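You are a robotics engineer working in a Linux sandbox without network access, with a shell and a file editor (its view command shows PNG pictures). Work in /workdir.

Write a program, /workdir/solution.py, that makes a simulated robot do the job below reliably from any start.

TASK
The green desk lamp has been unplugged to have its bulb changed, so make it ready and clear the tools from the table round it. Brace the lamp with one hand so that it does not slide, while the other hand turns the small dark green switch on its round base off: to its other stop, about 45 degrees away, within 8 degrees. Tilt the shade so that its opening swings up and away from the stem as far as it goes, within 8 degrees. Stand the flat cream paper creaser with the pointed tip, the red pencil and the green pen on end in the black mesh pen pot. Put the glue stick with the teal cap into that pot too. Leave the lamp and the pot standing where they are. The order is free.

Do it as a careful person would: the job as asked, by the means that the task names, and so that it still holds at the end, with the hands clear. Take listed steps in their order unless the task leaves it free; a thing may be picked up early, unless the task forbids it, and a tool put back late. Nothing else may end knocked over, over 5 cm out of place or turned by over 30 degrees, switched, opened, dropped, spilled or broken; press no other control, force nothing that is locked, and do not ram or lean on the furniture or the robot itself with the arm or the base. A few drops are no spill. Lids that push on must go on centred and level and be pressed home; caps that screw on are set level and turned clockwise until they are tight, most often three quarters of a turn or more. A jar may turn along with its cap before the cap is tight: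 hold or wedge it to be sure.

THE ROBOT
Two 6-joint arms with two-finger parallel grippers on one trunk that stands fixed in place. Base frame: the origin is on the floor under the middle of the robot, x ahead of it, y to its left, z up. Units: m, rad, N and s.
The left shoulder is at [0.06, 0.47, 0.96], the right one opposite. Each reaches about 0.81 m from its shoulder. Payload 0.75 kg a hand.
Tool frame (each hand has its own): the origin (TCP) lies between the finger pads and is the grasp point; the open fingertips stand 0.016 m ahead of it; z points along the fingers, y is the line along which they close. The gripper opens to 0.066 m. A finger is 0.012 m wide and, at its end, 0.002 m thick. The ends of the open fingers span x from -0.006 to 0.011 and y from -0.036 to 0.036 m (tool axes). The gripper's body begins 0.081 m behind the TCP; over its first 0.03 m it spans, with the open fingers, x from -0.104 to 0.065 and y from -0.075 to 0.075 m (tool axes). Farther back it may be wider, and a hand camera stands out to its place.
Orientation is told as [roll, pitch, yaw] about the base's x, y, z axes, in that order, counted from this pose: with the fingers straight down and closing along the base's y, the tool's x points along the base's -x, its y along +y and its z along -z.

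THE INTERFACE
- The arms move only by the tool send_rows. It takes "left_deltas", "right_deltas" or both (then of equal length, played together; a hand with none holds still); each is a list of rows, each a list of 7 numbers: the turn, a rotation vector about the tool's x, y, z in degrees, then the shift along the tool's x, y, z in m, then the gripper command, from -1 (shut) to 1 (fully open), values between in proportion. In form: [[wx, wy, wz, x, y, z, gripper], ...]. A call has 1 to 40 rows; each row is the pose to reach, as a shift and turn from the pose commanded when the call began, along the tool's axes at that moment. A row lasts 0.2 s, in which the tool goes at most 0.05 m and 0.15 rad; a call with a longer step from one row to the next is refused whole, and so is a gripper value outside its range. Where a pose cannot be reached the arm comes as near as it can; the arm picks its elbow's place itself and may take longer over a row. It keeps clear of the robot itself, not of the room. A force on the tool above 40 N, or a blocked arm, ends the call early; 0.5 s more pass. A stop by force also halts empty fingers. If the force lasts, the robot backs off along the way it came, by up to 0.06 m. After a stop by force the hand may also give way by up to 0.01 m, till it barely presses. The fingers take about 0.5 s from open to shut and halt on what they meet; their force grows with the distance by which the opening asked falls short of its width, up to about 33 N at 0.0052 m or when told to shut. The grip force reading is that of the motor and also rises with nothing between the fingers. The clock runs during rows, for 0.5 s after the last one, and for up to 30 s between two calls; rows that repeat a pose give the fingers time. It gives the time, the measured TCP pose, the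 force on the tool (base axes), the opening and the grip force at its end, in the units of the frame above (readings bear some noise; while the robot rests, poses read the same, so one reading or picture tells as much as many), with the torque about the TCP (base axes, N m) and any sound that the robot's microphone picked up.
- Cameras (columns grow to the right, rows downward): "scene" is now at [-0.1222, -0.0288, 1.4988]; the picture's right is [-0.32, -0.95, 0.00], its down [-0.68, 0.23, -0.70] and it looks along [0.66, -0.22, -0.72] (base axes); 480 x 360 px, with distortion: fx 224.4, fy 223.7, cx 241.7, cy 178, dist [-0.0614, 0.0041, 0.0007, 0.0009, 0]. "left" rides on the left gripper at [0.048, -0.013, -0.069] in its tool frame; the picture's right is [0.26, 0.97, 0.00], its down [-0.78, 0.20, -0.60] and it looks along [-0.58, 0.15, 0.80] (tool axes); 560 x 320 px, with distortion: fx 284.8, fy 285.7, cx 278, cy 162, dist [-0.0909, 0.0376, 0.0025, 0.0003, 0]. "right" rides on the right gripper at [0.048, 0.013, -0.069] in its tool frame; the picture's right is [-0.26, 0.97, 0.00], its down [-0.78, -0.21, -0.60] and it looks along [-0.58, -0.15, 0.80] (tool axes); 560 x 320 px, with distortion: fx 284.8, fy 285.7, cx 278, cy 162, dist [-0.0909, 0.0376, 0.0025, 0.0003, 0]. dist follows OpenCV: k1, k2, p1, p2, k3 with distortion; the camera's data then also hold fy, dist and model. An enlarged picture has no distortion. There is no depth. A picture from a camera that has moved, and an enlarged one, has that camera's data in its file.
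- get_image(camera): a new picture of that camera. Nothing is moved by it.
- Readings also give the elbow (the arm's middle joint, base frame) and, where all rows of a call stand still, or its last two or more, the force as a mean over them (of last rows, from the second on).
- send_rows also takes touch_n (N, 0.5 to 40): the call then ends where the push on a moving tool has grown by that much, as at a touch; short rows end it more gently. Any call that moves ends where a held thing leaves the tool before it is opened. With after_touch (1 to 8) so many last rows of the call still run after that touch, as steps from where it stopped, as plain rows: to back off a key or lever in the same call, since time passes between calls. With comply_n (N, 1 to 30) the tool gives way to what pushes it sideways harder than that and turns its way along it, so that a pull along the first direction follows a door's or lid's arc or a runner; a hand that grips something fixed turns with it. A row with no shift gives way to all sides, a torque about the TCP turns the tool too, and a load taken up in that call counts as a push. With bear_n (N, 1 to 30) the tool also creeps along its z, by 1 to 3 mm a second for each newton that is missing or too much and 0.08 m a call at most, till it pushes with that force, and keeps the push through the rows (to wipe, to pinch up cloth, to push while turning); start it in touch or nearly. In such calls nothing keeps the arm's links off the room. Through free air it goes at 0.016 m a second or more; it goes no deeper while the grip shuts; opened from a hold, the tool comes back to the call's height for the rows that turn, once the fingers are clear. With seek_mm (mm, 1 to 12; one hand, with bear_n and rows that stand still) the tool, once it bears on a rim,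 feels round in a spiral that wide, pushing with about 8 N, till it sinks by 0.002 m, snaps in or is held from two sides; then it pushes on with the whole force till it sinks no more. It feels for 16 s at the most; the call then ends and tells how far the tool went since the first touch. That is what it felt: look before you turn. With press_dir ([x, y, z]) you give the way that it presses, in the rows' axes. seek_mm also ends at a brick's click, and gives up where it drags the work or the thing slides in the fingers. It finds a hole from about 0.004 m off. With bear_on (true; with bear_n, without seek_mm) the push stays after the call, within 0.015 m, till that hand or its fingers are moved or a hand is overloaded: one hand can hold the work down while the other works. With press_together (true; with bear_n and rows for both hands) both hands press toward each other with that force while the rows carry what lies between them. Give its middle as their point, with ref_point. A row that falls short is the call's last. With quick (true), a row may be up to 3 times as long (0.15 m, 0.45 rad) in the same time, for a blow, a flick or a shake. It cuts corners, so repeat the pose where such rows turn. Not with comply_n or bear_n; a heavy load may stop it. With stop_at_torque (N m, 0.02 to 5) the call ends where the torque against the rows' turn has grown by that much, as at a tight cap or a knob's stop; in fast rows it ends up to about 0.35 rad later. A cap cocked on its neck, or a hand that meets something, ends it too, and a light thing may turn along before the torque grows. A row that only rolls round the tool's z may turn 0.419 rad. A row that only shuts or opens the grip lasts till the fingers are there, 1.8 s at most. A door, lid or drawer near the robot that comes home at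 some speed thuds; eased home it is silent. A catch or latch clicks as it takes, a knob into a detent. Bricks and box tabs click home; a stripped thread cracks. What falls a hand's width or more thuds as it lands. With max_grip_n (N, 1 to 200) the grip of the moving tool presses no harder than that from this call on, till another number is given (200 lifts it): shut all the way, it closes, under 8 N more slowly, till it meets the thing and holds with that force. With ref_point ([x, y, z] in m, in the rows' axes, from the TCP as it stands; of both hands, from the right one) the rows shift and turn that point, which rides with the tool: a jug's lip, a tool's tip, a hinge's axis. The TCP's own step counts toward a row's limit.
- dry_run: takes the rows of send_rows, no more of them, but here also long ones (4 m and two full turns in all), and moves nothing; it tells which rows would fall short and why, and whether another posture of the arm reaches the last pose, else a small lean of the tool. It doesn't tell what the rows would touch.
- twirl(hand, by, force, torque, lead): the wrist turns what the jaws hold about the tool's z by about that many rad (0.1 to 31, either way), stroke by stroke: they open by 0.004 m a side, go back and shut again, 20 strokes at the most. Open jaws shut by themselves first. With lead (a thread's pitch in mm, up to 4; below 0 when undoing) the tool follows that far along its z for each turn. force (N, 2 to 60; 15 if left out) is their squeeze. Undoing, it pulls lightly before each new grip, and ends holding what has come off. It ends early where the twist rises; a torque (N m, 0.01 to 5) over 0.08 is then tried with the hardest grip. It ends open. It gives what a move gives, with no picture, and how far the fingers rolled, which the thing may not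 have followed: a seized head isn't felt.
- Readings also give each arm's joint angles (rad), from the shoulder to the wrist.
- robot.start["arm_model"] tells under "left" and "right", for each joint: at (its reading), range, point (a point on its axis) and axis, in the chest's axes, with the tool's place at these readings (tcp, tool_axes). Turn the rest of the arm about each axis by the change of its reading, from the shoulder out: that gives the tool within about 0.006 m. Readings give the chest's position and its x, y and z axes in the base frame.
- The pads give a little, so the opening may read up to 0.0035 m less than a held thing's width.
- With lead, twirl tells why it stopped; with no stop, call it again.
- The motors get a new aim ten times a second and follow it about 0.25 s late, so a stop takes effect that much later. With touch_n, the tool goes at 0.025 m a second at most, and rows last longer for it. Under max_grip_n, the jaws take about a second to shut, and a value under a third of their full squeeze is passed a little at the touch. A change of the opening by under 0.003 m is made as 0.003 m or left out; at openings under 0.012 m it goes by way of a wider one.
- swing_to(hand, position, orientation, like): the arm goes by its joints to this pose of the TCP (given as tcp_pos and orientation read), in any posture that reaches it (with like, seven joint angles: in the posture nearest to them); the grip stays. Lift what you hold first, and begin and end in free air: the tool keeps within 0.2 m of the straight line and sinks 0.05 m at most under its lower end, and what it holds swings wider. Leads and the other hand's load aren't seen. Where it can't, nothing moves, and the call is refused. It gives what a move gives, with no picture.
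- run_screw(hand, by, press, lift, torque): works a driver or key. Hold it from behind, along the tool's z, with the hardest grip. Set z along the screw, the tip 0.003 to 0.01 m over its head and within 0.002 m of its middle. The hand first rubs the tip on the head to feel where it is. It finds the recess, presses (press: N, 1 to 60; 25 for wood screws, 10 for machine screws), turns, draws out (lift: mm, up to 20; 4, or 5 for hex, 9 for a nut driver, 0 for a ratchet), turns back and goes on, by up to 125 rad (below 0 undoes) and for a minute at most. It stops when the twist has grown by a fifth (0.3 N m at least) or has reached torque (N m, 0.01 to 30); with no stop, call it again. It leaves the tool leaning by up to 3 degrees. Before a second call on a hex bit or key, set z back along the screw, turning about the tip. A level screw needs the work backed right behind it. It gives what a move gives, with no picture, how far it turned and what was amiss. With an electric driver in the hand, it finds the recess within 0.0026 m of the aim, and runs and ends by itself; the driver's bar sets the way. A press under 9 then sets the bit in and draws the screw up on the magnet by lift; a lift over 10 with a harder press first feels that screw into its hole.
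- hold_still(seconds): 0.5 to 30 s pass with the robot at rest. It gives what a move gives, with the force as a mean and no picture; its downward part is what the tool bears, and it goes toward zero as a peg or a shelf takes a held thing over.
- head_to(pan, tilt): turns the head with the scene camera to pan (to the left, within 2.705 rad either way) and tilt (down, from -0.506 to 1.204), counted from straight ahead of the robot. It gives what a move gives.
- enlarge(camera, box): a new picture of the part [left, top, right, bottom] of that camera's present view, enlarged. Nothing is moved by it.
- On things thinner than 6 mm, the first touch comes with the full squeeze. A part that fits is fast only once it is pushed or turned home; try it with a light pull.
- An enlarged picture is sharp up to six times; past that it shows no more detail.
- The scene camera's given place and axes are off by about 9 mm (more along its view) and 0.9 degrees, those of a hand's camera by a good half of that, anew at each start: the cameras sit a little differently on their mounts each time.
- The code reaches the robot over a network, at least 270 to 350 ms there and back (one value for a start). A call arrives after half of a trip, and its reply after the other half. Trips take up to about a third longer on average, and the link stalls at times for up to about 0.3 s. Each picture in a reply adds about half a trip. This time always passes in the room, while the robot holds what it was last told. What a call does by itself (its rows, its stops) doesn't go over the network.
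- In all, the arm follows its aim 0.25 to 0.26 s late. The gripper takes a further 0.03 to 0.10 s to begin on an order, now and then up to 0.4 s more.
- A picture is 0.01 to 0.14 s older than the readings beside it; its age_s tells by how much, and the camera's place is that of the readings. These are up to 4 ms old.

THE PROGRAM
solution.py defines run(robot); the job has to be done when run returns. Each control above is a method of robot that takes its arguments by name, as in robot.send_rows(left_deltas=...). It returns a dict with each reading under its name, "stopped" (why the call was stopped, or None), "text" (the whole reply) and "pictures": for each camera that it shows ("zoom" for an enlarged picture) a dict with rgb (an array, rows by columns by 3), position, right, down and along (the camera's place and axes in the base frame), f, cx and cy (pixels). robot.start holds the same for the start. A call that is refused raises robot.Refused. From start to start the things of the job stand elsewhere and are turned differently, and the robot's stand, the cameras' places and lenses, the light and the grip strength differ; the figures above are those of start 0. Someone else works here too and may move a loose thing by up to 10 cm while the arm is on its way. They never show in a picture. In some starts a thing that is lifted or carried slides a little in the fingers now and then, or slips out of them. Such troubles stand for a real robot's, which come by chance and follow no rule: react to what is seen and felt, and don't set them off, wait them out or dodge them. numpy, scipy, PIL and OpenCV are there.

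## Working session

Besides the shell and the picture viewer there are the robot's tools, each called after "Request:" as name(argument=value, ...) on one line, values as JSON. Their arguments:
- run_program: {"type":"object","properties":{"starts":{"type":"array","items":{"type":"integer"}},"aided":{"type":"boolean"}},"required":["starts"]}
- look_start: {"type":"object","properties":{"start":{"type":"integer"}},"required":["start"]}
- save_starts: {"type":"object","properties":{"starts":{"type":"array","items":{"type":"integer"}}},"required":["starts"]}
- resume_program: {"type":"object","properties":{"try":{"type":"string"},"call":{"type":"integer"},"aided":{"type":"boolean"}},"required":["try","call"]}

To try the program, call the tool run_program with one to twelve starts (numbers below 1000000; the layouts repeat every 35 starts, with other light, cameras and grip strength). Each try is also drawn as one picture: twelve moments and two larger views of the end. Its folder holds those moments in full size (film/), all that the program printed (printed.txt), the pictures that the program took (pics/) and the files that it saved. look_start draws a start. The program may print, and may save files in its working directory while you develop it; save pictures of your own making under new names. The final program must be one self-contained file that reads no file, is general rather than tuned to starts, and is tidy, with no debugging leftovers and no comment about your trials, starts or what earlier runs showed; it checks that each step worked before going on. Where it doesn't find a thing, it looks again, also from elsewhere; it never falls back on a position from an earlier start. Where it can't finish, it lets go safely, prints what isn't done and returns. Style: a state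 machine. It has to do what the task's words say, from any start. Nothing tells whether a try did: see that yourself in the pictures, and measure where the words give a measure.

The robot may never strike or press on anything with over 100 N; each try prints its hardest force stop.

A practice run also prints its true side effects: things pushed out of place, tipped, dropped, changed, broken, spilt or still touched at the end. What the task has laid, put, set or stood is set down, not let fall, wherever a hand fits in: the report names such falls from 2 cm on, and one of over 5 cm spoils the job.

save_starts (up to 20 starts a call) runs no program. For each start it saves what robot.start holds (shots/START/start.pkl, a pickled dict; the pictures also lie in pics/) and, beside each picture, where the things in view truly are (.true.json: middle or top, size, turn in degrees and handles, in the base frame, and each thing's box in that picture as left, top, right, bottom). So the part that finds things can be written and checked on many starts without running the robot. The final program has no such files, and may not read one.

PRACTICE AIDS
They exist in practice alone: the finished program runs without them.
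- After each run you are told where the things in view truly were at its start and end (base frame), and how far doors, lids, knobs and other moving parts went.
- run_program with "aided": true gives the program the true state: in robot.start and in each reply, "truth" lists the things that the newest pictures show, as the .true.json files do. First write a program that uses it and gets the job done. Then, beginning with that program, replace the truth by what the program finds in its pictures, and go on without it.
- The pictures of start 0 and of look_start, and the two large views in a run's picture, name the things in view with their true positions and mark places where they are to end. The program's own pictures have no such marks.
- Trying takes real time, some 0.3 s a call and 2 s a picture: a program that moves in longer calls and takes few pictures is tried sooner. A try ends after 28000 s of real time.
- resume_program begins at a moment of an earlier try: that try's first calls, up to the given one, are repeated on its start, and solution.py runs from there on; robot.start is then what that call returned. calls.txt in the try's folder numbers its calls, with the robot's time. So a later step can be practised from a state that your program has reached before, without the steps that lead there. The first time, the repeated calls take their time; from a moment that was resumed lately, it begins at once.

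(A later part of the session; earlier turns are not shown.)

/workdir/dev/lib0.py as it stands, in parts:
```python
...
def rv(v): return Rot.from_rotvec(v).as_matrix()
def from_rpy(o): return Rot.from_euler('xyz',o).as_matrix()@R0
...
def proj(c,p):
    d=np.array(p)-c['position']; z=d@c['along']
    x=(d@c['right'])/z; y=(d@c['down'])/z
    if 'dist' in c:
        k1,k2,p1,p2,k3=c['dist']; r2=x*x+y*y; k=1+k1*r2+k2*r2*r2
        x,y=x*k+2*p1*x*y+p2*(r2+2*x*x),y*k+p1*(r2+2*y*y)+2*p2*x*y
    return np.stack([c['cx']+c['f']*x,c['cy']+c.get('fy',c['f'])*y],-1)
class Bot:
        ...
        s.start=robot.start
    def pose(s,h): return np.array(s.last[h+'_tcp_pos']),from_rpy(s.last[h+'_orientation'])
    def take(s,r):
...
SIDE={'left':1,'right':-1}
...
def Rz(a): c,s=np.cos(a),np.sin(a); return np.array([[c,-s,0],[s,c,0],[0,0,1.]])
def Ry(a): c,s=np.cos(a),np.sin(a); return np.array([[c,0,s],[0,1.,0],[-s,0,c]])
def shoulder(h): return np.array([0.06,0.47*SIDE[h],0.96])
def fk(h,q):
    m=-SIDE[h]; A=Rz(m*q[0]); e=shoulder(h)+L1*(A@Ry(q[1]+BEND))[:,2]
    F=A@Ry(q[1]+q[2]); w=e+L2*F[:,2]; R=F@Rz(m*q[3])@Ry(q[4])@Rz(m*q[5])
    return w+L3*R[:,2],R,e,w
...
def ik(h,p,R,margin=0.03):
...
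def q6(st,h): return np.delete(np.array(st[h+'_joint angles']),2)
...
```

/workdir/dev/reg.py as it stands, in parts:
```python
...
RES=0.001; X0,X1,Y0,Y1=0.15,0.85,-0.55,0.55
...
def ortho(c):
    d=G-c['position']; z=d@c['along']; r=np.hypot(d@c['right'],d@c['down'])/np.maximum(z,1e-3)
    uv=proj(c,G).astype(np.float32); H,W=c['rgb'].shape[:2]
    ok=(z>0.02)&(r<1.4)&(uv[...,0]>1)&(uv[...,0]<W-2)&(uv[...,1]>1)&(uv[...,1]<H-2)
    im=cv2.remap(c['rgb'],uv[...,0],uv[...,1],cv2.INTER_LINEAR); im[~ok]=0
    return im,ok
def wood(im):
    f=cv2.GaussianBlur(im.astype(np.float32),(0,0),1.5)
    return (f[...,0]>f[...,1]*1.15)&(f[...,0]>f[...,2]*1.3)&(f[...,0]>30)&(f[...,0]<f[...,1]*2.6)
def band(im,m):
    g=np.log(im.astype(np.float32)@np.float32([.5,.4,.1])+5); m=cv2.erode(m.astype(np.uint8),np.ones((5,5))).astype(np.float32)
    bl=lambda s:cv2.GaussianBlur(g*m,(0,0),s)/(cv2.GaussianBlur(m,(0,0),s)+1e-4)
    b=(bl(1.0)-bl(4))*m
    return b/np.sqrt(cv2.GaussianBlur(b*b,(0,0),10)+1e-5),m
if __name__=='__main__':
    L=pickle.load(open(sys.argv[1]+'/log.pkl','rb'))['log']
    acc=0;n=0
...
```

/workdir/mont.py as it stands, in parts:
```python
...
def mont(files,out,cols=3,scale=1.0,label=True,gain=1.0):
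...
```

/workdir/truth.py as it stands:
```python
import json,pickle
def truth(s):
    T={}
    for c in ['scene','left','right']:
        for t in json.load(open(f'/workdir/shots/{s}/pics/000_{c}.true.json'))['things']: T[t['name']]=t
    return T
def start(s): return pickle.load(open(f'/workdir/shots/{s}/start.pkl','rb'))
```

View /workdir/v/a.png

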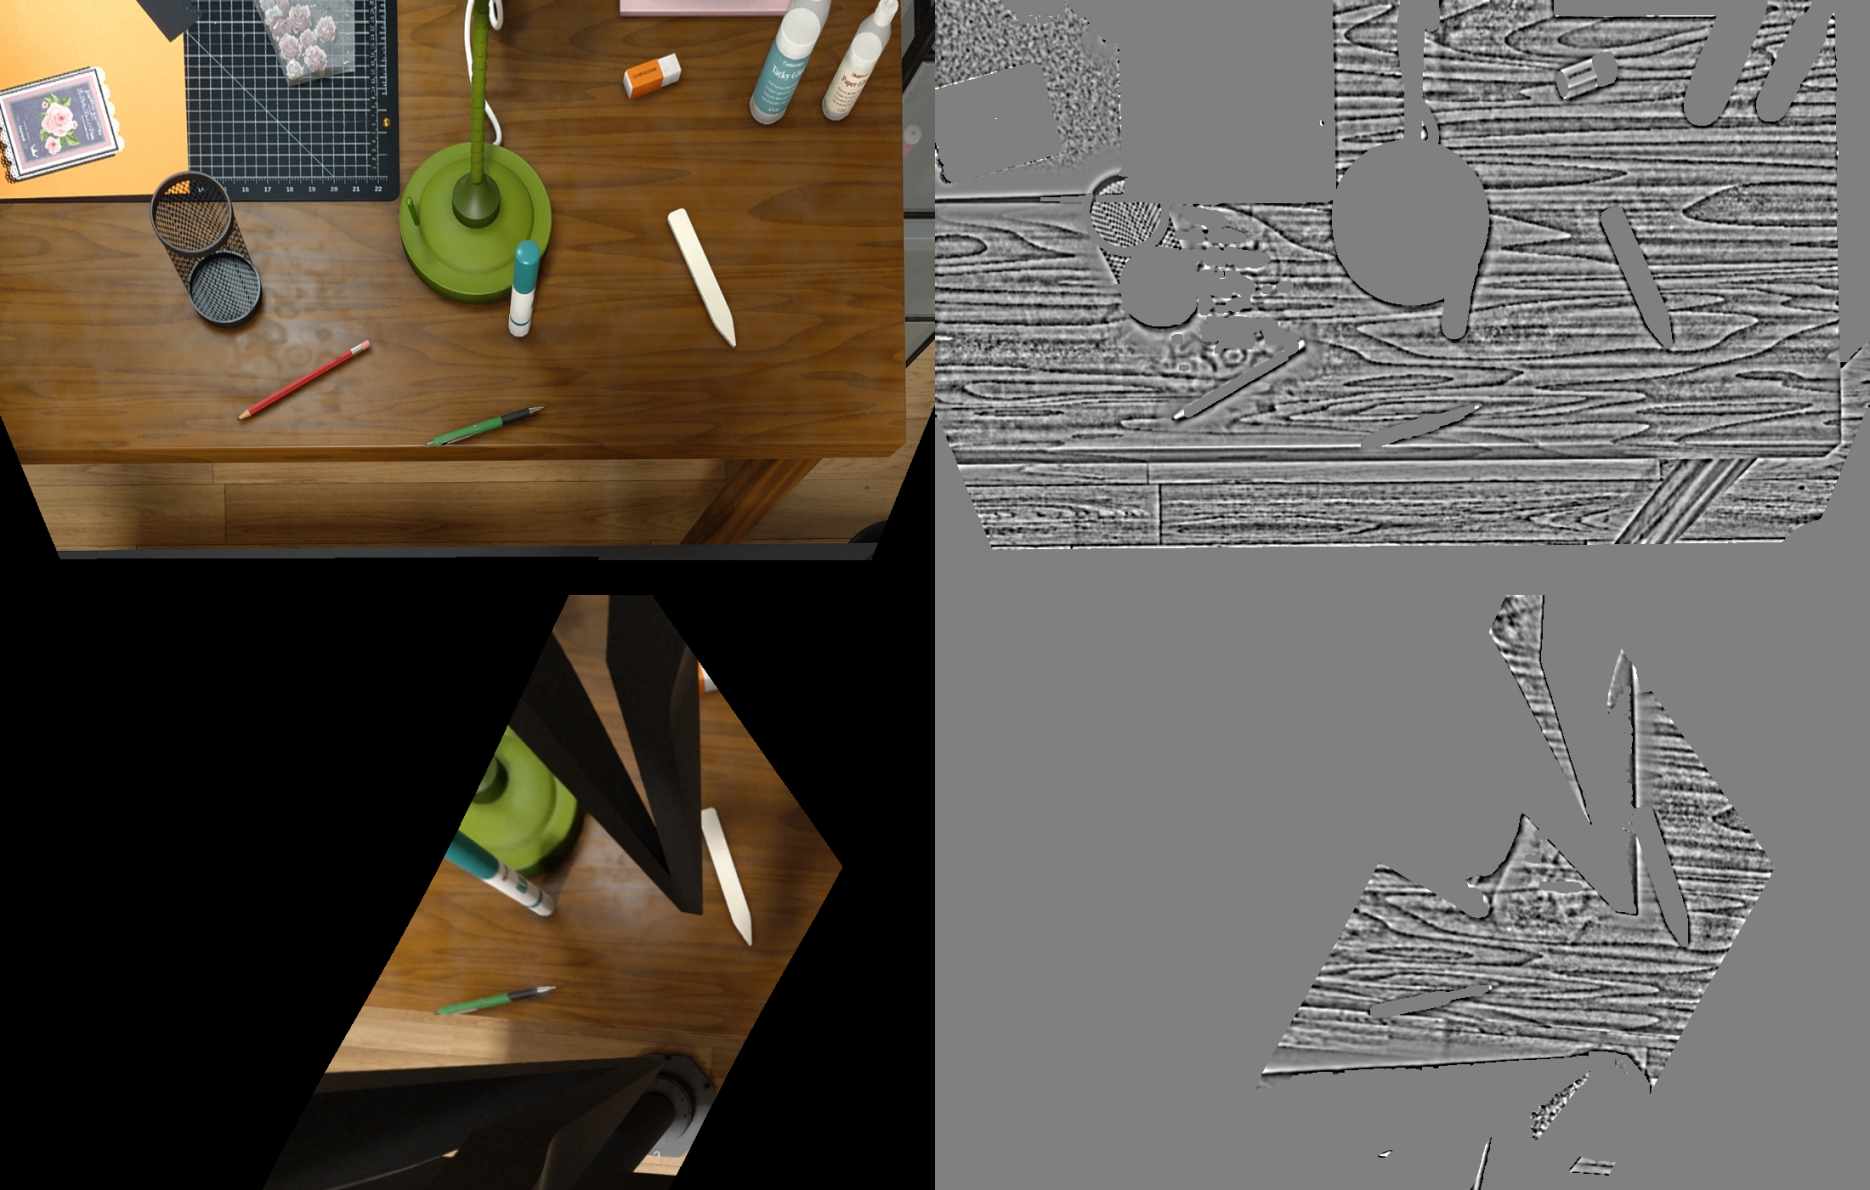

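```bash
cd /workdir; cat > dev/reg2.py <<'E'
from reg import *
import time
def moved(c,x):
    R=rv(x[3:]); d=dict(c); d['position']=c['position']+x[:3]
    for k in('right','down','along'): d[k]=R@c[k]
    return d
def world(ij): return np.stack([X1-ij[:,0]*RES,Y1-ij[:,1]*RES,0*ij[:,0]+.75],1)
def matches(B,c,S,P=24,step=16):
    im,ok=ortho(c); dist=np.linalg.norm(G-c['position'],axis=-1)
    b,m=band(im,wood(im)&ok&(dist<0.5))
    Bp=cv2.copyMakeBorder(B,S,S,S,S,0); out=[]
    for i in range(P,b.shape[0]-P,step):
        for j in range(P,b.shape[1]-P,step):
            if m[i-P:i+P+1,j-P:j+P+1].mean()<0.6: continue
            r=cv2.matchTemplate(Bp[i-P:i+P+1+2*S,j-P:j+P+1+2*S],b[i-P:i+P+1,j-P:j+P+1],cv2.TM_CCOEFF_NORMED)
            _,v,_,(x,y)=cv2.minMaxLoc(r)
            if v<0.3 or not(0<x<2*S and 0<y<2*S): continue
            sub=lambda a,b,c:0.5*(a-c)/(a-2*b+c-1e-9)
            out.append((i,j,i+y-S+sub(*r[y-1:y+2,x]),j+x-S+sub(*r[y,x-1:x+2]),v))
    out=np.array(out).reshape(-1,5)
    return proj(c,world(out[:,:2])),world(out[:,2:4]),world(out[:,:2]),out[:,4]
def rays(c,uv):
    K=np.array([[c['f'],0,c['cx']],[0,c.get('fy',c['f']),c['cy']],[0,0,1]])
    n=cv2.undistortPoints(np.array(uv,float).reshape(-1,1,2),K,np.array(c.get('dist',np.zeros(5)),float)).reshape(-1,2)
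    return n[:,:1]*c['right']+n[:,1:]*c['down']+c['along']
def onplane(c,uv,z=0.75):
    d=rays(c,uv); return c['position']+d*((z-c['position'][2])/d[:,2])[:,None]
def locate(B,c):
    for S,tol in((50,0.004),(12,0.002),(5,0.0012)):
        uv,W,W0,v=matches(B,c,S)
        if len(uv)<8: return None
        A,inl=cv2.estimateAffine2D(W0[:,:2]*1000,W[:,:2]*1000,ransacReprojThreshold=tol*1000*1.5); inl=inl.ravel()>0
        d=rays(c,uv)
        def res(x,k):
            dd=d[k]@rv(x[3:]).T; p=c['position']+x[:3]
            return np.r_[((p+dd*((0.75-p[2])/dd[:,2])[:,None]-W[k])[:,:2]*[1000,500]).ravel(),x[:3]/0.02,x[3:]/0.08]
        x=least_squares(res,np.zeros(6),args=(inl,),loss='soft_l1').x
        e=np.linalg.norm(res(x,slice(None))[:-6].reshape(-1,2),axis=1); inl=e<tol*1000
        x=least_squares(res,x,args=(inl,),loss='soft_l1',f_scale=.5).x
        c=moved(c,x)
    return c,inl.sum(),len(inl),np.median(e),uv[inl],W[inl]
def axes(c): return np.array([c['right'],c['down'],c['along']]).T
if __name__=='__main__':
    L=pickle.load(open(sys.argv[1]+'/log.pkl','rb'))['log']
    acc=0;n=0
    for e in L:
        if e['tag']=='map':
            im,ok=ortho(e['pic']); w=cv2.distanceTransform(ok.astype(np.uint8),cv2.DIST_L2,3); acc=acc+im*w[...,None]; n=n+w
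    M=(acc/np.maximum(n,1e-3)[...,None]).astype(np.uint8)
    B,m=band(M,wood(M)); out=[]
    for e in L:
        h=e['tag']
        if h in SIDE:
            c=e['pic']; r=locate(B,c)
            if r is None: print(h,'fail'); continue
            c2=r[0]; dR=axes(c2)@np.linalg.inv(axes(c)); p=np.array(e['state'][h+'_tcp_pos']); R=from_rpy(e['state'][h+'_orientation'])
            dp=c2['position']+dR@(p-c['position'])-p; w=Rot.from_matrix(dR).as_rotvec()
            print(h[0],'%3d/%3d %.2f'%r[1:4],'dTCP',np.round(dp*1000,1),'rot',np.round(np.degrees(w),1),'tool',np.round(np.degrees(R.T@w),1),'q',np.round(q6(e['state'],h),1))
            out.append((h,e['state'],c,r,e['cmd'][h]))
    pickle.dump((L[0]['pic'],out),open(sys.argv[1]+'/reg.pkl','wb'))
E
cd dev; time python3 reg2.py ../runs/005_start2;  python3 reg2.py ../runs/005_start5
```

```text
r 324/361 0.33 dTCP [-5.6 12.3  6.6] rot [-0.3 -0.7  5.4] tool [ 1.5  0.2 -5.3] q [ 0.6  0.1  1.9 -0.1  1.3 -0.7]
r 285/311 0.22 dTCP [-8.5 12.2  4.2] rot [-0.8 -2.1  5.5] tool [ 1.4 -0.8 -5.8] q [ 0.9 -0.2  2.2 -0.1  1.  -0.1]
r 323/348 0.26 dTCP [-6.6 19.3  6.8] rot [-0.6 -1.5  5.5] tool [ 0.1 -1.7 -5.5] q [1.  0.2 1.7 0.  1.3 1.3]
r 362/372 0.22 dTCP [-1.2 20.2  7.2] rot [-0.  -0.7  5.3] tool [ 0.2 -1.6 -5.1] q [0.5 0.5 1.3 0.1 1.6 1.3]
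r 295/309 0.21 dTCP [-6.7 18.6  6.3] rot [-0.9 -1.5  5.7] tool [-0.1 -1.6 -5.8] q [ 1.  -0.   2.  -0.1  1.1  1.4]
r 354/375 0.23 dTCP [-7.4 15.2  5.7] rot [-0.2 -0.9  5.5] tool [ 1.5 -1.4 -5.1] q [ 0.8  0.   1.9 -0.1  1.4  0.3]
r 111/124 0.28 dTCP [-8.4 12.3  6.6] rot [-0.3 -2.4  5.2] tool [ 1.1  0.3 -5.6] q [ 1.   0.2  1.7  0.2  1.1 -0.7]
r 129/181 0.33 dTCP [-8.2 13.1  5.6] rot [-0.5 -2.4  5.3] tool [ 1.2  0.5 -5.7] q [ 1.   0.2  1.6  0.1  1.1 -0.8]
r 269/291 0.23 dTCP [-6.5 12.5  7.2] rot [ 0.  -0.5  5.3] tool [ 1.8  0.1 -5. ] q [ 0.9  0.2  1.8 -0.1  1.5 -0.6]
r 241/254 0.19 dTCP [-9.1 11.7  4.5] rot [-0.5 -2.6  5.2] tool [ 1.3 -0.5 -5.7] q [ 0.8 -0.2  2.2  0.2  1.  -0.3]
r 358/380 0.19 dTCP [-7.  16.2  6.7] rot [ 0.  -0.3  5.6] tool [ 1.5 -1.3 -5.2] q [ 0.8  0.2  1.8 -0.1  1.4  0.3]
r 243/268 0.26 dTCP [-7.8 13.4  6.7] rot [ 0.3 -0.7  5.4] tool [ 1.9 -0.2 -5.1] q [ 1.   0.3  1.6 -0.1  1.5 -0.4]
r 251/305 0.40 dTCP [-9.8 15.1  4.9] rot [-0.4 -1.9  5.6] tool [ 1.3 -1.3 -5.7] q [ 1.1  0.1  1.8 -0.1  1.1  0.3]
r 387/396 0.28 dTCP [-7.3 16.2  5.6] rot [-0.8 -1.8  5.4] tool [ 1.2 -1.  -5.6] q [0.6 0.2 1.7 0.  1.2 0.1]
l 239/270 0.23 dTCP [-7.3 18.6 10. ] rot [ 2.7 -1.6  5.1] tool [-1.  -2.  -5.6] q [0.7 0.2 1.7 0.1 1.3 1.1]
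l 280/307 0.27 dTCP [-9.7 18.  11.1] rot [ 2.6 -2.6  5.3] tool [-2.  -0.8 -6.1] q [1.  0.3 1.5 0.1 1.6 0.5]
l 179/216 0.33 dTCP [-11.5  26.6  11.4] rot [ 0.7 -0.1  4.9] tool [-1.3  1.  -4.7] q [ 0.7 -0.   2.  -0.   0.9 -0.3]
l 342/379 0.24 dTCP [-9.2 22.1 13. ] rot [ 1.9 -2.4  5.2] tool [-2.   0.6 -5.7] q [ 0.9  0.3  1.6 -0.1  1.4 -0. ]
l 236/276 0.28 dTCP [-11.4  21.   11.3] rot [ 0.6 -1.2  5.2] tool [-1.9  0.3 -5. ] q [ 1.   0.2  1.8 -0.1  1.1  0.2]
l 248/276 0.25 dTCP [-7.6 19.6 10.8] rot [ 1.7 -1.3  5.1] tool [-1.  -1.8 -5.2] q [ 0.6  0.1  1.9 -0.   1.2  1.1]
l 215/227 0.22 dTCP [-8.2 25.6 12.3] rot [ 2.1 -1.2  5.2] tool [-1.2  1.6 -5.4] q [ 0.9  0.2  1.8  0.   1.3 -0.5]
l 132/186 0.28 dTCP [-3.9 29.1 14.6] rot [ 2.5 -0.8  5.2] tool [ 0.1  2.3 -5.3] q [ 0.7  0.2  1.7 -0.   1.3 -1.2]
l 198/228 0.22 dTCP [-13.2  26.   12. ] rot [ 1.5 -0.7  5.1] tool [-1.9  0.2 -5. ] q [ 0.6 -0.2  2.2  0.   1.1  0. ]
l 277/316 0.20 dTCP [-13.3  22.   10.2] rot [0.2 0.4 4.5] tool [-1.3 -0.2 -4.4] q [0.8 0.  2.1 0.  0.7 0.4]
l 229/244 0.28 dTCP [-10.5  21.1  10.7] rot [ 1.1 -0.5  5.1] tool [-1.4 -1.4 -4.8] q [0.6 0.  1.9 0.  1.  0.8]
l 225/260 0.26 dTCP [-10.4  25.5   9.9] rot [ 1.  -0.3  5. ] tool [-1.4  1.1 -4.8] q [ 1.   0.1  1.9  0.   1.  -0.4]
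l 192/213 0.23 dTCP [-10.4  23.5  11.8] rot [1.2 0.1 5. ] tool [-1.8  0.1 -4.8] q [0.5 0.2 1.7 0.1 1.1 0.2]
l 175/199 0.24 dTCP [-12.5  25.5  11.7] rot [ 1.5 -1.2  5.1] tool [-1.9 -0.2 -5.1] q [ 0.7 -0.2  2.2 -0.   1.2  0.2]
r 294/337 0.44 dTCP [ 7.1 -2.6 11.5] rot [-0.7 -0.9 -2.3] tool [0.7 0.4 2.4] q [ 0.6  0.1  1.9 -0.1  1.3 -0.7]
r 256/293 0.37 dTCP [ 3.1 -4.2 10.2] rot [ 0.5 -0.4 -1.9] tool [ 0.4 -0.5  1.9] q [ 0.9 -0.2  2.2 -0.1  1.  -0.1]
r 267/305 0.46 dTCP [ 3.5 -2.7 11.6] rot [ 0.7 -1.6 -1.9] tool [-1.2 -1.2  2. ] q [1.  0.2 1.7 0.  1.3 1.3]
r 286/322 0.37 dTCP [ 9.8 -1.5 14.9] rot [-0.4 -1.6 -2.3] tool [-1.2 -0.9  2.4] q [0.5 0.5 1.3 0.1 1.6 1.3]
r 230/272 0.36 dTCP [ 2.8 -2.8 11.4] rot [ 0.8 -1.4 -1.9] tool [-1.2 -1.   1.9] q [ 1.  -0.   2.  -0.1  1.1  1.4]
r 263/305 0.42 dTCP [ 4.7 -2.2  9.4] rot [-0.1 -1.7 -2.2] tool [ 0.5 -1.1  2.5] q [ 0.8  0.   1.9 -0.1  1.4  0.3]
r  98/122 0.52 dTCP [ 6.5  1.4 19.3] rot [-1.3  1.1 -2.5] tool [-0.5  1.3  2.7] q [ 1.   0.2  1.7  0.2  1.1 -0.7]
r 126/153 0.38 dTCP [ 4.  -0.3 10.4] rot [-0.2 -0.4 -2.1] tool [0.7 0.5 2. ] q [ 1.   0.2  1.6  0.1  1.1 -0.8]
r 258/287 0.38 dTCP [ 5.4  0.8 10.8] rot [-0.6 -1.5 -2.4] tool [0.9 0.4 2.7] q [ 0.9  0.2  1.7 -0.1  1.5 -0.6]
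r 214/234 0.40 dTCP [ 3.  -5.1 11. ] rot [ 0. -0. -2.] tool [ 0.5 -0.2  1.9] q [ 0.8 -0.2  2.2  0.2  1.  -0.3]
r 277/310 0.39 dTCP [ 5.8 -2.2 10.1] rot [ 0.1 -1.8 -2. ] tool [ 0.3 -1.2  2.4] q [ 0.8  0.2  1.9 -0.1  1.4  0.3]
r 228/258 0.38 dTCP [ 5.3  0.3 10.3] rot [-0.4 -1.5 -2.3] tool [0.9 0.  2.6] q [ 1.   0.3  1.6 -0.1  1.4 -0.4]
r 211/288 0.44 dTCP [ 2.6 -0.2  9.6] rot [ 0.4 -1.1 -2.2] tool [ 0.6 -1.   2.2] q [ 1.1  0.1  1.8 -0.1  1.1  0.3]
r 322/345 0.39 dTCP [ 6.9 -3.9 11.3] rot [ 0.3 -0.8 -2.1] tool [ 0.2 -0.9  2. ] q [0.6 0.2 1.7 0.  1.2 0.1]
l 215/244 0.36 dTCP [-0.8  8.   7.8] rot [-1.4 -1.2 -0.5] tool [ 1.7 -0.6  0.7] q [0.7 0.2 1.7 0.1 1.3 1.1]
l 297/371 0.44 dTCP [-1.3  8.1  7.7] rot [-1.7 -0.6 -0.5] tool [ 1.1 -1.4  0.7] q [1.  0.3 1.5 0.1 1.6 0.5]
l 193/224 0.36 dTCP [ 4.2 11.9 12.5] rot [-0.7 -0.6 -0.5] tool [-0.1 -1.   0.5] q [ 0.7 -0.   2.  -0.   0.9 -0.3]
l 269/326 0.45 dTCP [2.5 9.  8.5] rot [-1.3 -0.5 -0.6] tool [ 0.2 -1.4  0.6] q [ 0.9  0.3  1.6 -0.1  1.4 -0. ]
l 214/283 0.41 dTCP [1.9 8.1 9.8] rot [-1.2 -0.4 -0.7] tool [ 0.6 -1.2  0.5] q [ 1.   0.2  1.8 -0.1  1.1  0.2]
l 164/197 0.31 dTCP [ 0.  10.3  7. ] rot [-1.2 -1.5 -0.7] tool [ 1.8 -0.8  0.6] q [ 0.6  0.1  1.9 -0.   1.1  1.1]
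l 191/231 0.33 dTCP [4.2 8.1 9.3] rot [-1.1 -0.4 -0.5] tool [-0.3 -1.1  0.6] q [ 0.9  0.2  1.8  0.   1.3 -0.5]
l 180/224 0.43 dTCP [ 9.8 11.  12.9] rot [-0.6 -0.4 -0.6] tool [-0.5 -0.4  0.6] q [ 0.7  0.2  1.7 -0.   1.3 -1.2]
l 259/303 0.42 dTCP [ 0.7 13.6  8.9] rot [-0.9 -1.2 -0.5] tool [ 0.2 -1.5  0.5] q [ 0.6 -0.2  2.2  0.   1.1  0. ]
l 242/275 0.36 dTCP [ 1.  10.5  8.1] rot [-1.1 -1.  -0.7] tool [ 0.9 -1.2  0.6] q [0.8 0.  2.1 0.  0.7 0.4]
l 201/238 0.31 dTCP [ 0.1 12.5  7.3] rot [-1.  -1.9 -0.6] tool [ 1.4 -1.6  0.7] q [0.6 0.  1.9 0.  1.  0.8]
l 198/258 0.36 dTCP [ 2.5  6.6 11.6] rot [-1.  -0.4 -0.4] tool [-0.1 -1.1  0.4] q [ 1.   0.1  1.9  0.   1.  -0.4]
l 175/211 0.42 dTCP [ 4.7 14.4  9.5] rot [-0.9 -1.5 -0.7] tool [ 0.5 -1.6  0.8] q [0.5 0.2 1.7 0.1 1.1 0.2]
l 251/288 0.46 dTCP [-0.2 12.5  8.3] rot [-1.1 -1.  -0.5] tool [ 0.4 -1.4  0.5] q [ 0.7 -0.2  2.2 -0.   1.2  0.2]/workdir/dev/reg.py:9: RuntimeWarning: overflow encountered in cast
  uv=proj(c,G).astype(np.float32); H,W=c['rgb'].shape[:2]

real	0m49.593s
user	0m46.619s
sys	0m3.043s
```

```bash
cd /workdir/dev; cat > ba.py <<'E'
from reg2 import *
np.set_printoptions(precision=2,suppress=True,linewidth=200)
sc,looks=pickle.load(open(sys.argv[1]+'/reg.pkl','rb'))
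def jac(h,q):
    m=-SIDE[h]; A=Rz(m*q[0]); p,R,e,w=fk(h,q); F=A@Ry(q[1]+q[2]); F2=F@Rz(m*q[3])
    ax=[m*A[:,2],A[:,1],A[:,1],m*F[:,2],F2[:,1],m*R[:,2]]; o=[shoulder(h),shoulder(h),e,w,w,w]
    return np.array(ax),np.array(o)
def grav(h,q):
    p,R,e,w=fk(h,q); ax,o=jac(h,q); s=shoulder(h); t=np.zeros(6)
    for m_,c,n in[(0.8,(s+e)/2,2),(0.3,e+(w-e)*.35,3),(0.45,e+(w-e)*.8,4),(0.12,w+R[:,2]*.04,5),(0.55,w+R[:,2]*.105-R[:,0]*.012,6)]:
        t[:n]+=np.einsum('ij,ij->i',ax[:n],np.cross(c-o[:n],[0,0,-9.81*m_]))
    return t
D=[]
rng=np.random.default_rng(0)
for h,st,c,r,cmd in looks:
    q=q6(st,h); p=np.array(st[h+'_tcp_pos']); R=from_rpy(st[h+'_orientation']); k=rng.choice(len(r[4]),40,replace=False)
    D.append(dict(h=h,q=q,p=p,R=R,cp=R.T@(c['position']-p),d=rays(c,r[4][k])@R,W=r[5][k],g=grav(h,q),J=jac(h,q)))
def res(x,sig,mode):
    o=[x[:3]/0.005,x[3:6]/0.009]; Rs=rv(x[3:6]); ps=sc['position']+x[:3]
    for a in(0,1):
        y=x[6+18*a:24+18*a]; o+=[y[:6]/0.05,y[6:12]/mode,y[12:15]/0.003,y[15:18]/0.005]
    for n,d in enumerate(D):
        y=x[6:24] if d['h']=='left' else x[24:42]; e=x[42+6*n:48+6*n]
        dq=y[:6]+y[6:12]*d['g']+e
        p0,R0_,_,_=fk(d['h'],d['q']); p1,R1,_,_=fk(d['h'],d['q']+dq)
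        p=d['p']+p1-p0; R=R1@R0_.T@d['R']
        pc=p+R@(d['cp']+y[12:15]); dd=d['d']@(R@rv(y[15:18])).T
        A=pc+dd*((0.75-pc[2])/dd[:,2])[:,None]
        ds=(d['W']-sc['position'])@Rs.T; Bq=ps+ds*((0.75-ps[2])/ds[:,2])[:,None]
        o+=[((A-Bq)[:,:2]/[0.0003,0.0005]).ravel(),e/sig]
    return np.concatenate(o)
x=np.zeros(42+6*len(D))
s=least_squares(res,x,args=(0.003,0.01),x_scale=0.01,max_nfev=8); x=s.x
print('cost',s.cost,len(s.fun)); print('scene',x[:3]*1000,np.degrees(x[3:6]))
for a in(0,1):
    y=x[6+18*a:24+18*a]; print('off',np.degrees(y[:6]),'k',np.degrees(y[6:12]),'cam',y[12:15]*1000,np.degrees(y[15:]))
E=np.degrees(x[42:].reshape(-1,6)); print('std',E[:14].std(0),E[14:].std(0))
for e,d in zip(E[:14],D): print(e,d['g'])
E
time python3 ba.py ../runs/005_start2; python3 ba.py ../runs/005_start5 | head -5
```

```text
cost 1075.435498261914 2450
scene [ 15.5   -6.95 -14.66] [-0.37  0.08 -0.53]
off [ 0.63 -0.32 -0.22 -2.19  0.4   6.15] k [-0.    0.07  0.04  0.01  0.03  0.01] cam [ 3.67 -1.9  -4.64] [ 0.27 -0.01 -0.04]
off [ 0.85  0.71 -0.93 -1.35 -0.16 -3.71] k [ 0.   -0.06  0.14  0.15 -0.48 -0.  ] cam [ 2.46  3.39 -1.62] [ 0.19 -0.3  -0.06]
std [0.09 0.07 0.09 0.12 0.11 0.11] [0.07 0.05 0.11 0.06 0.14 0.1 ]
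[ 0.04 -0.11  0.03  0.18  0.11  0.02] [ 0.    4.66  3.02  0.   -0.02  0.  ]
[ 0.05  0.04  0.05 -0.13 -0.12  0.13] [ 0.    3.06  3.2   0.02  0.16 -0.  ]
[-0.13 -0.05  0.07  0.01 -0.01 -0.27] [ 0.    5.3   3.22  0.06  0.01 -0.  ]
[ 0.04 -0.03 -0.02  0.19  0.08 -0.06] [ 0.    6.66  3.16  0.02 -0.13 -0.01]
[ 0.07  0.06  0.02 -0.15 -0.02  0.05] [0.   4.08 3.07 0.09 0.03 0.  ]
[ 0.11  0.07 -0.05  0.06 -0.03  0.16] [ 0.    4.16  3.05  0.06 -0.07 -0.01]
[-0.14  0.01 -0.1  -0.04  0.15 -0.09] [ 0.    5.24  3.37 -0.11  0.16 -0.  ]
[-0.09  0.12 -0.11 -0.14  0.09 -0.02] [ 0.    5.64  3.35 -0.09  0.16 -0.01]
[-0.07 -0.03  0.02  0.07 -0.04 -0.13] [ 0.    4.94  3.06  0.04 -0.09  0.  ]
[ 0.03 -0.08  0.07 -0.   -0.13  0.04] [ 0.    3.12  3.31 -0.09  0.17  0.01]
[ 0.1   0.03 -0.14  0.11  0.13  0.02] [ 0.    4.81  2.91  0.08 -0.12 -0.01]
[-0.04  0.06 -0.1   0.05  0.02 -0.01] [ 0.    5.55  3.06  0.01 -0.08  0.  ]
[-0.09  0.03  0.18 -0.19 -0.24 -0.04] [ 0.    4.93  3.15  0.05  0.08 -0.  ]
[ 0.11 -0.12  0.1  -0.01  0.03  0.17] [ 0.    5.33  3.24 -0.02  0.1   0.  ]
cost 1586.1013860311903 2450
scene [ 19.9    3.31 -21.21] [-0.29  0.65 -0.54]
off [ 0.28  0.23 -0.93  0.38 -1.23 -0.9 ] k [ 0.   -0.03  0.26  0.04  0.21 -0.01] cam [1.2  3.54 1.22] [ 0.35 -0.01 -0.  ]
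off [ 0.4   0.46 -0.45 -0.81 -0.52  3.25] k [ 0.   -0.07  0.17  0.17  0.07 -0.01] cam [-2.07 -1.75 -3.5 ] [-0.47  0.11  0.03]
std [0.12 0.11 0.16 0.12 0.22 0.15] [0.07 0.1  0.12 0.06 0.13 0.1 ]
real	0m9.287s
user	0m9.805s
sys	0m0.173s
```

```bash
cd /workdir/dev; cat > t1.py <<'E'
from reg2 import *
from truth import *
np.set_printoptions(precision=3,suppress=True,linewidth=200)
ims=[]
for s in range(0,12):
    d=start(s)
    for h in SIDE:
        c=d['pictures'][h]; p=np.array(d[h+'_tcp_pos']); R=from_rpy(d[h+'_orientation'])
        if h=='left' or s<2: print(s,h,R.T@(c['position']-p)*1000,R.T@c['along'],R.T@c['right'],c['f'],c['cx'],c['cy'],c['dist'],c['rgb'].shape)
        if h=='right' and s<8:
            im=cv2.resize(c['rgb'][50:210,130:440,::-1],None,fx=1.5,fy=1.5,interpolation=cv2.INTER_CUBIC)
            im=(255*(im/255.)**.6).astype(np.uint8)
            for y in(-.033,.033):
                for x in(-.0035,.0085):
                    u=(proj(c,p+R@[x,y,.016])-[130,50])*1.5; cv2.circle(im,(int(u[0]),int(u[1])),2,(0,0,255),-1)
            ims.append(im)
mont(ims,'../v/a.png',4)
sc,looks=pickle.load(open('../runs/005_start2/reg.pkl','rb'))
pq=None
for h,st,c,r,cmd in looks[:14]:
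    q=q6(st,h); qc=min(ik(h,*cmd),key=lambda a:abs(a-q).sum())
    if pq is not None: print((q-qc)*1000,np.sign(q-pq))
    pq=q
E
python3 t1.py
```

```text
0 left [ 47.883 -12.1   -68.767] [-0.576  0.152  0.803] [ 0.255  0.967 -0.001] 284.8 278.0 162.0 [-0.091  0.038  0.003  0.     0.   ] (320, 560, 3)
0 right [ 48.311  13.043 -69.138] [-0.576 -0.153  0.803] [-0.257  0.967  0.   ] 284.8 278.0 162.0 [-0.091  0.038  0.003  0.     0.   ] (320, 560, 3)
1 left [ 48.158 -12.933 -68.839] [-0.576  0.153  0.803] [ 0.255  0.967 -0.001] 284.8 278.0 162.0 [-0.091  0.038  0.003  0.     0.   ] (320, 560, 3)
1 right [ 48.172  12.11  -69.089] [-0.576 -0.154  0.802] [-0.257  0.967  0.001] 284.8 278.0 162.0 [-0.091  0.038  0.003  0.     0.   ] (320, 560, 3)
2 left [ 47.709 -13.168 -68.694] [-0.575  0.153  0.804] [ 0.257  0.967 -0.   ] 284.8 278.0 162.0 [-0.091  0.038  0.003  0.     0.   ] (320, 560, 3)
3 left [ 47.874 -11.951 -68.896] [-0.576  0.153  0.803] [ 0.257  0.966 -0.   ] 284.8 278.0 162.0 [-0.091  0.038  0.003  0.     0.   ] (320, 560, 3)
4 left [ 48.254 -12.257 -68.368] [-0.578  0.154  0.802] [ 0.256  0.967 -0.001] 284.8 278.0 162.0 [-0.091  0.038  0.003  0.     0.   ] (320, 560, 3)
5 left [ 47.532 -12.468 -68.783] [-0.577  0.153  0.802] [0.257 0.966 0.001] 284.8 278.0 162.0 [-0.091  0.038  0.003  0.     0.   ] (320, 560, 3)
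6 left [ 47.281 -12.9   -68.571] [-0.578  0.153  0.802] [0.257 0.967 0.001] 284.8 278.0 162.0 [-0.091  0.038  0.003  0.     0.   ] (320, 560, 3)
7 left [ 48.606 -12.867 -68.387] [-0.576  0.152  0.803] [0.255 0.967 0.   ] 284.8 278.0 162.0 [-0.091  0.038  0.003  0.     0.   ] (320, 560, 3)
8 left [ 47.274 -12.221 -68.499] [-0.577  0.152  0.802] [ 0.255  0.967 -0.   ] 284.8 278.0 162.0 [-0.091  0.038  0.003  0.     0.   ] (320, 560, 3)
9 left [ 47.409 -12.937 -68.883] [-0.578  0.153  0.802] [ 0.254  0.967 -0.002] 284.8 278.0 162.0 [-0.091  0.038  0.003  0.     0.   ] (320, 560, 3)
10 left [ 47.381 -13.    -68.57 ] [-0.577  0.152  0.802] [ 0.255  0.967 -0.   ] 284.8 278.0 162.0 [-0.091  0.038  0.003  0.     0.   ] (320, 560, 3)
11 left [ 48.306 -12.968 -68.39 ] [-0.576  0.153  0.803] [ 0.257  0.967 -0.   ] 284.8 278.0 162.0 [-0.091  0.038  0.003  0.     0.   ] (320, 560, 3)
[ -5.072  30.463  -5.198   0.419  10.182 -10.349] [ 1. -1.  1.  1. -1.  1.]
[-4.41  -0.714 15.176 -0.207 -6.917 -7.109] [ 1.  1. -1.  1.  1.  1.]
[ 4.635  2.54  15.435 -4.553 -7.291  1.788] [-1.  1. -1.  1.  1. -1.]
[-3.831 37.547 -6.889  5.764  9.708 -4.978] [ 1. -1.  1. -1. -1.  1.]
[ 6.133 -0.141 13.37  -0.382 -7.669  7.456] [-1.  1. -1. -1.  1. -1.]
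[-3.413  4.092  8.946 -6.08  12.936  4.837] [ 1.  1. -1.  1. -1. -1.]
[-2.667  2.2   14.762  2.133  4.011  3.247] [ 1.  1. -1. -1. -1. -1.]
[ 1.322 37.445 -2.741  7.49  -6.578 -5.728] [-1. -1.  1. -1.  1.  1.]
[ 2.347 30.655 -3.494 -4.125  6.854 -6.075] [-1. -1.  1.  1. -1.  1.]
[-1.424 -1.603 13.916  4.218 -5.229 -8.36 ] [ 1.  1. -1. -1.  1.  1.]
[-1.278  1.71  13.03  -2.855 -2.7   11.729] [ 1.  1. -1.  1.  1. -1.]
[-5.072 40.054 -5.791  2.19  10.525 -8.582] [ 1. -1.  1.  1. -1.  1.]
[ 4.988  2.947 13.132 -4.317  0.24   2.327] [-1.  1. -1.  1.  1. -1.]
```

View /workdir/v/a.png

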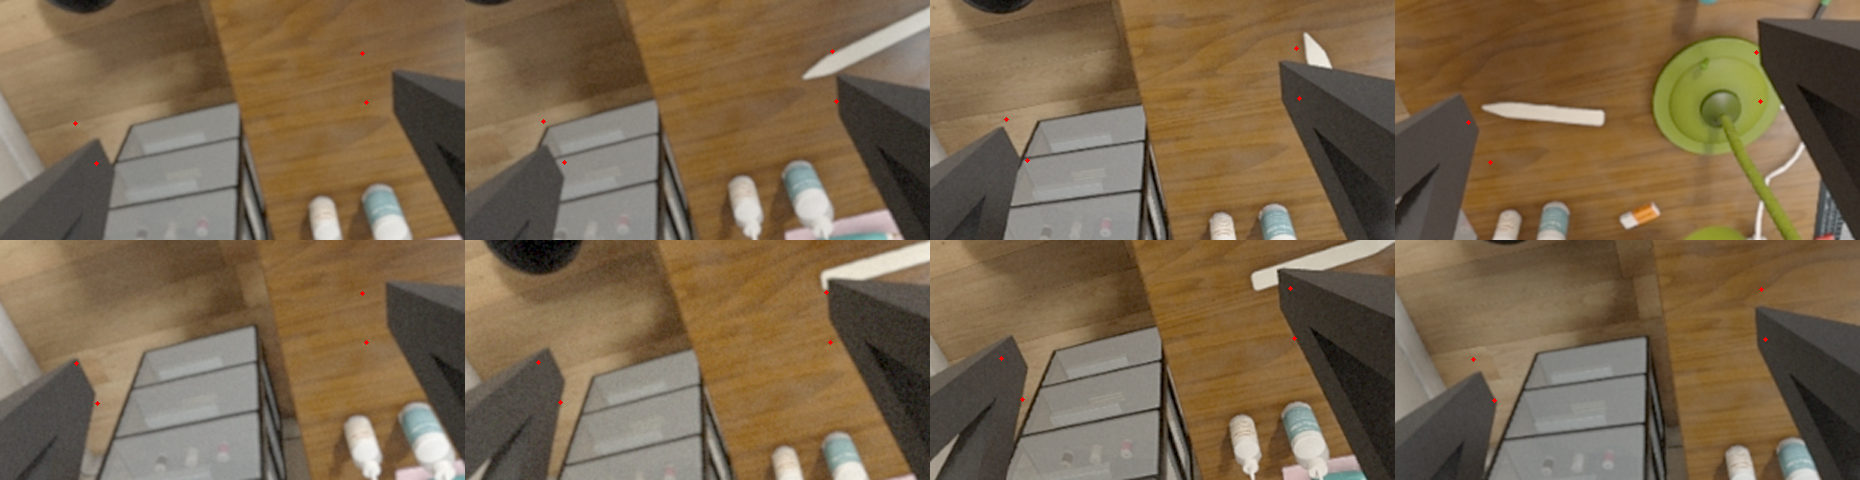

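```bash
cd /workdir/dev; cat > t2.py <<'E'
from reg2 import *
from truth import *
from scipy.optimize import minimize
from scipy.ndimage import map_coordinates
np.set_printoptions(precision=2,suppress=True,linewidth=200)
D=[]
for s in range(40):
    d=start(s)
    for h in SIDE:
        c=d['pictures'][h]; q=q6(d,h); p,R,_,_=fk(h,q)
        p=np.array(d[h+'_tcp_pos']); R=from_rpy(d[h+'_orientation'])
        g=cv2.GaussianBlur(np.log(c['rgb'][...,0].astype(np.float32)+10),(0,0),0.8)
        cc=dict(c); cc['position']=R.T@(c['position']-p)
        for k in('right','down','along'): cc[k]=R.T@c[k]
        D.append([h,cc,g])
for h in SIDE:
    C=[d[1] for d in D if d[0]==h]; m={k:np.mean([c[k] for c in C],0) for k in('position','right','down','along')}
    print(h,{k:np.round(v*1000,1) for k,v in m.items()})
    for c in C: c.update(m)
cr=[d[1] for d in D if d[0]=='right'][0]
ZS=np.array([-.02,.016,.016,-.02]*2)
def lift(uv,c,off=0): 
    d=rays(c,uv); p=c['position']+off; return p+d*((ZS-p[2])/d[:,2])[:,None]
V=lift([(60,200),(178,135),(189,155),(176,230),(500,110),(364,90),(365,112),(420,230)],cr,np.array([2.5,3.4,-1.6])/1000)
def samples(V):
    return np.concatenate([np.linspace(V[a],V[a+1],n+2)[1:-1] for a,n in((0,20),(1,8),(2,20),(4,20),(5,8),(6,20))]),np.concatenate([np.tile(V[a+1]-V[a],(n,1))*s for a,n,s in((0,20,1),(1,8,1),(2,20,1),(4,20,-1),(5,8,-1),(6,20,-1))])
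def score(V,d,T,w=1.2):
    h,c,g=d; P,E=samples(V)
    if h=='left': P=P*[1,-1,1]; E=-E*[1,-1,1]
    u=proj(c,P); t=proj(c,P+E*.01)-u; t/=np.linalg.norm(t,axis=1)[:,None]; n=np.c_[t[:,1],-t[:,0]]
    u=proj(c,P[None]-T[:,None]); f=lambda u:map_coordinates(g,[u[...,1],u[...,0]],order=1,mode='nearest')
    return np.tanh((f(u+n*w)-f(u-n*w))/0.5).mean(1)
gr=np.stack(np.meshgrid(*[np.arange(-12,12.1,1.)/1000]*3),-1).reshape(-1,3)
T=np.array([gr[np.argmax(score(V,d,gr,3))] for d in D])
sm=np.stack(np.meshgrid(*[np.arange(-1.5,1.6,.25)/1000]*3),-1).reshape(-1,3)
for it in range(3):
    T=np.array([t+sm[np.argmax(score(V,d,t+sm))] for d,t in zip(D,T)])
    mir=np.array([[1,-1 if d[0]=='left' else 1,1] for d in D]); mean=(T*mir).mean(0); print('mean',mean*1000,'std',T.std(0)*1000)
    T-=mean*mir; V=lift(proj(cr,V-mean),cr)
    for k in range(8):
        f=lambda x:-np.mean([score(V+np.eye(8)[k][:,None]*np.r_[x,0]/1000,d,t[None])[0] for d,t in zip(D[::2]+D[1::4],list(T[::2])+list(T[1::4]))])
        r=minimize(f,[0,0],method='Nelder-Mead',options=dict(initial_simplex=[[0,0],[.5,0],[0,.5]],maxfev=25)); V[k,:2]+=r.x/1000
    print(V.ravel()*1000,r.fun)
print(T[[4,5,10,11]]*1000, np.sort([score(V,d,t[None])[0] for d,t in zip(D,T)])[:10])
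E
time python3 t2.py
```

```text
left {'position': array([ 47.8, -12.7, -68.5]), 'right': array([256.1, 966.6,  -0.2]), 'down': array([-775.6,  205.4, -596.9]), 'along': array([-576.9,  153. ,  802.3])}
right {'position': array([ 47.7,  12.7, -69.3]), 'right': array([-255.9,  966.7,   -0.1]), 'down': array([-775.7, -205.4, -596.7]), 'along': array([-576.9, -152.6,  802.5])}
mean [ 1.19  0.7  -1.05] std [3.94 3.45 5.17]
[ 15.4  -49.59 -20.     8.13 -32.07  16.    -1.33 -32.2   16.    -4.93 -29.02 -20.    14.53  52.01 -20.     8.3   32.96  16.    -0.87  32.69  16.   -17.98  37.28 -20.  ] -0.7555129528045654
mean [ 0.07  0.   -0.1 ] std [3.88 3.36 5.14]
[ 15.33 -49.21 -20.     8.18 -32.11  16.    -1.68 -32.18  16.    -6.65 -30.23 -20.    14.56  51.79 -20.     8.41  32.91  16.    -1.32  32.71  16.   -17.66  37.22 -20.  ] -0.7829484939575195
mean [ 0.02  0.01 -0.03] std [3.88 3.36 5.18]
[ 15.33 -49.08 -20.     8.21 -32.11  16.    -1.72 -32.18  16.    -7.18 -30.61 -20.    14.58  51.58 -20.     8.48  32.86  16.    -1.41  32.7   16.   -17.4   37.15 -20.  ] -0.7855371236801147
[[ 2.71 -2.29 -4.82]
 [ 1.71  3.29 -1.57]
 [-0.04  2.96  1.93]
 [-1.79 -0.71 -3.57]] [0.65 0.65 0.69 0.7  0.7  0.71 0.72 0.72 0.72 0.73]
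real	1m11.993s
user	0m58.839s
sys	0m4.113s
```

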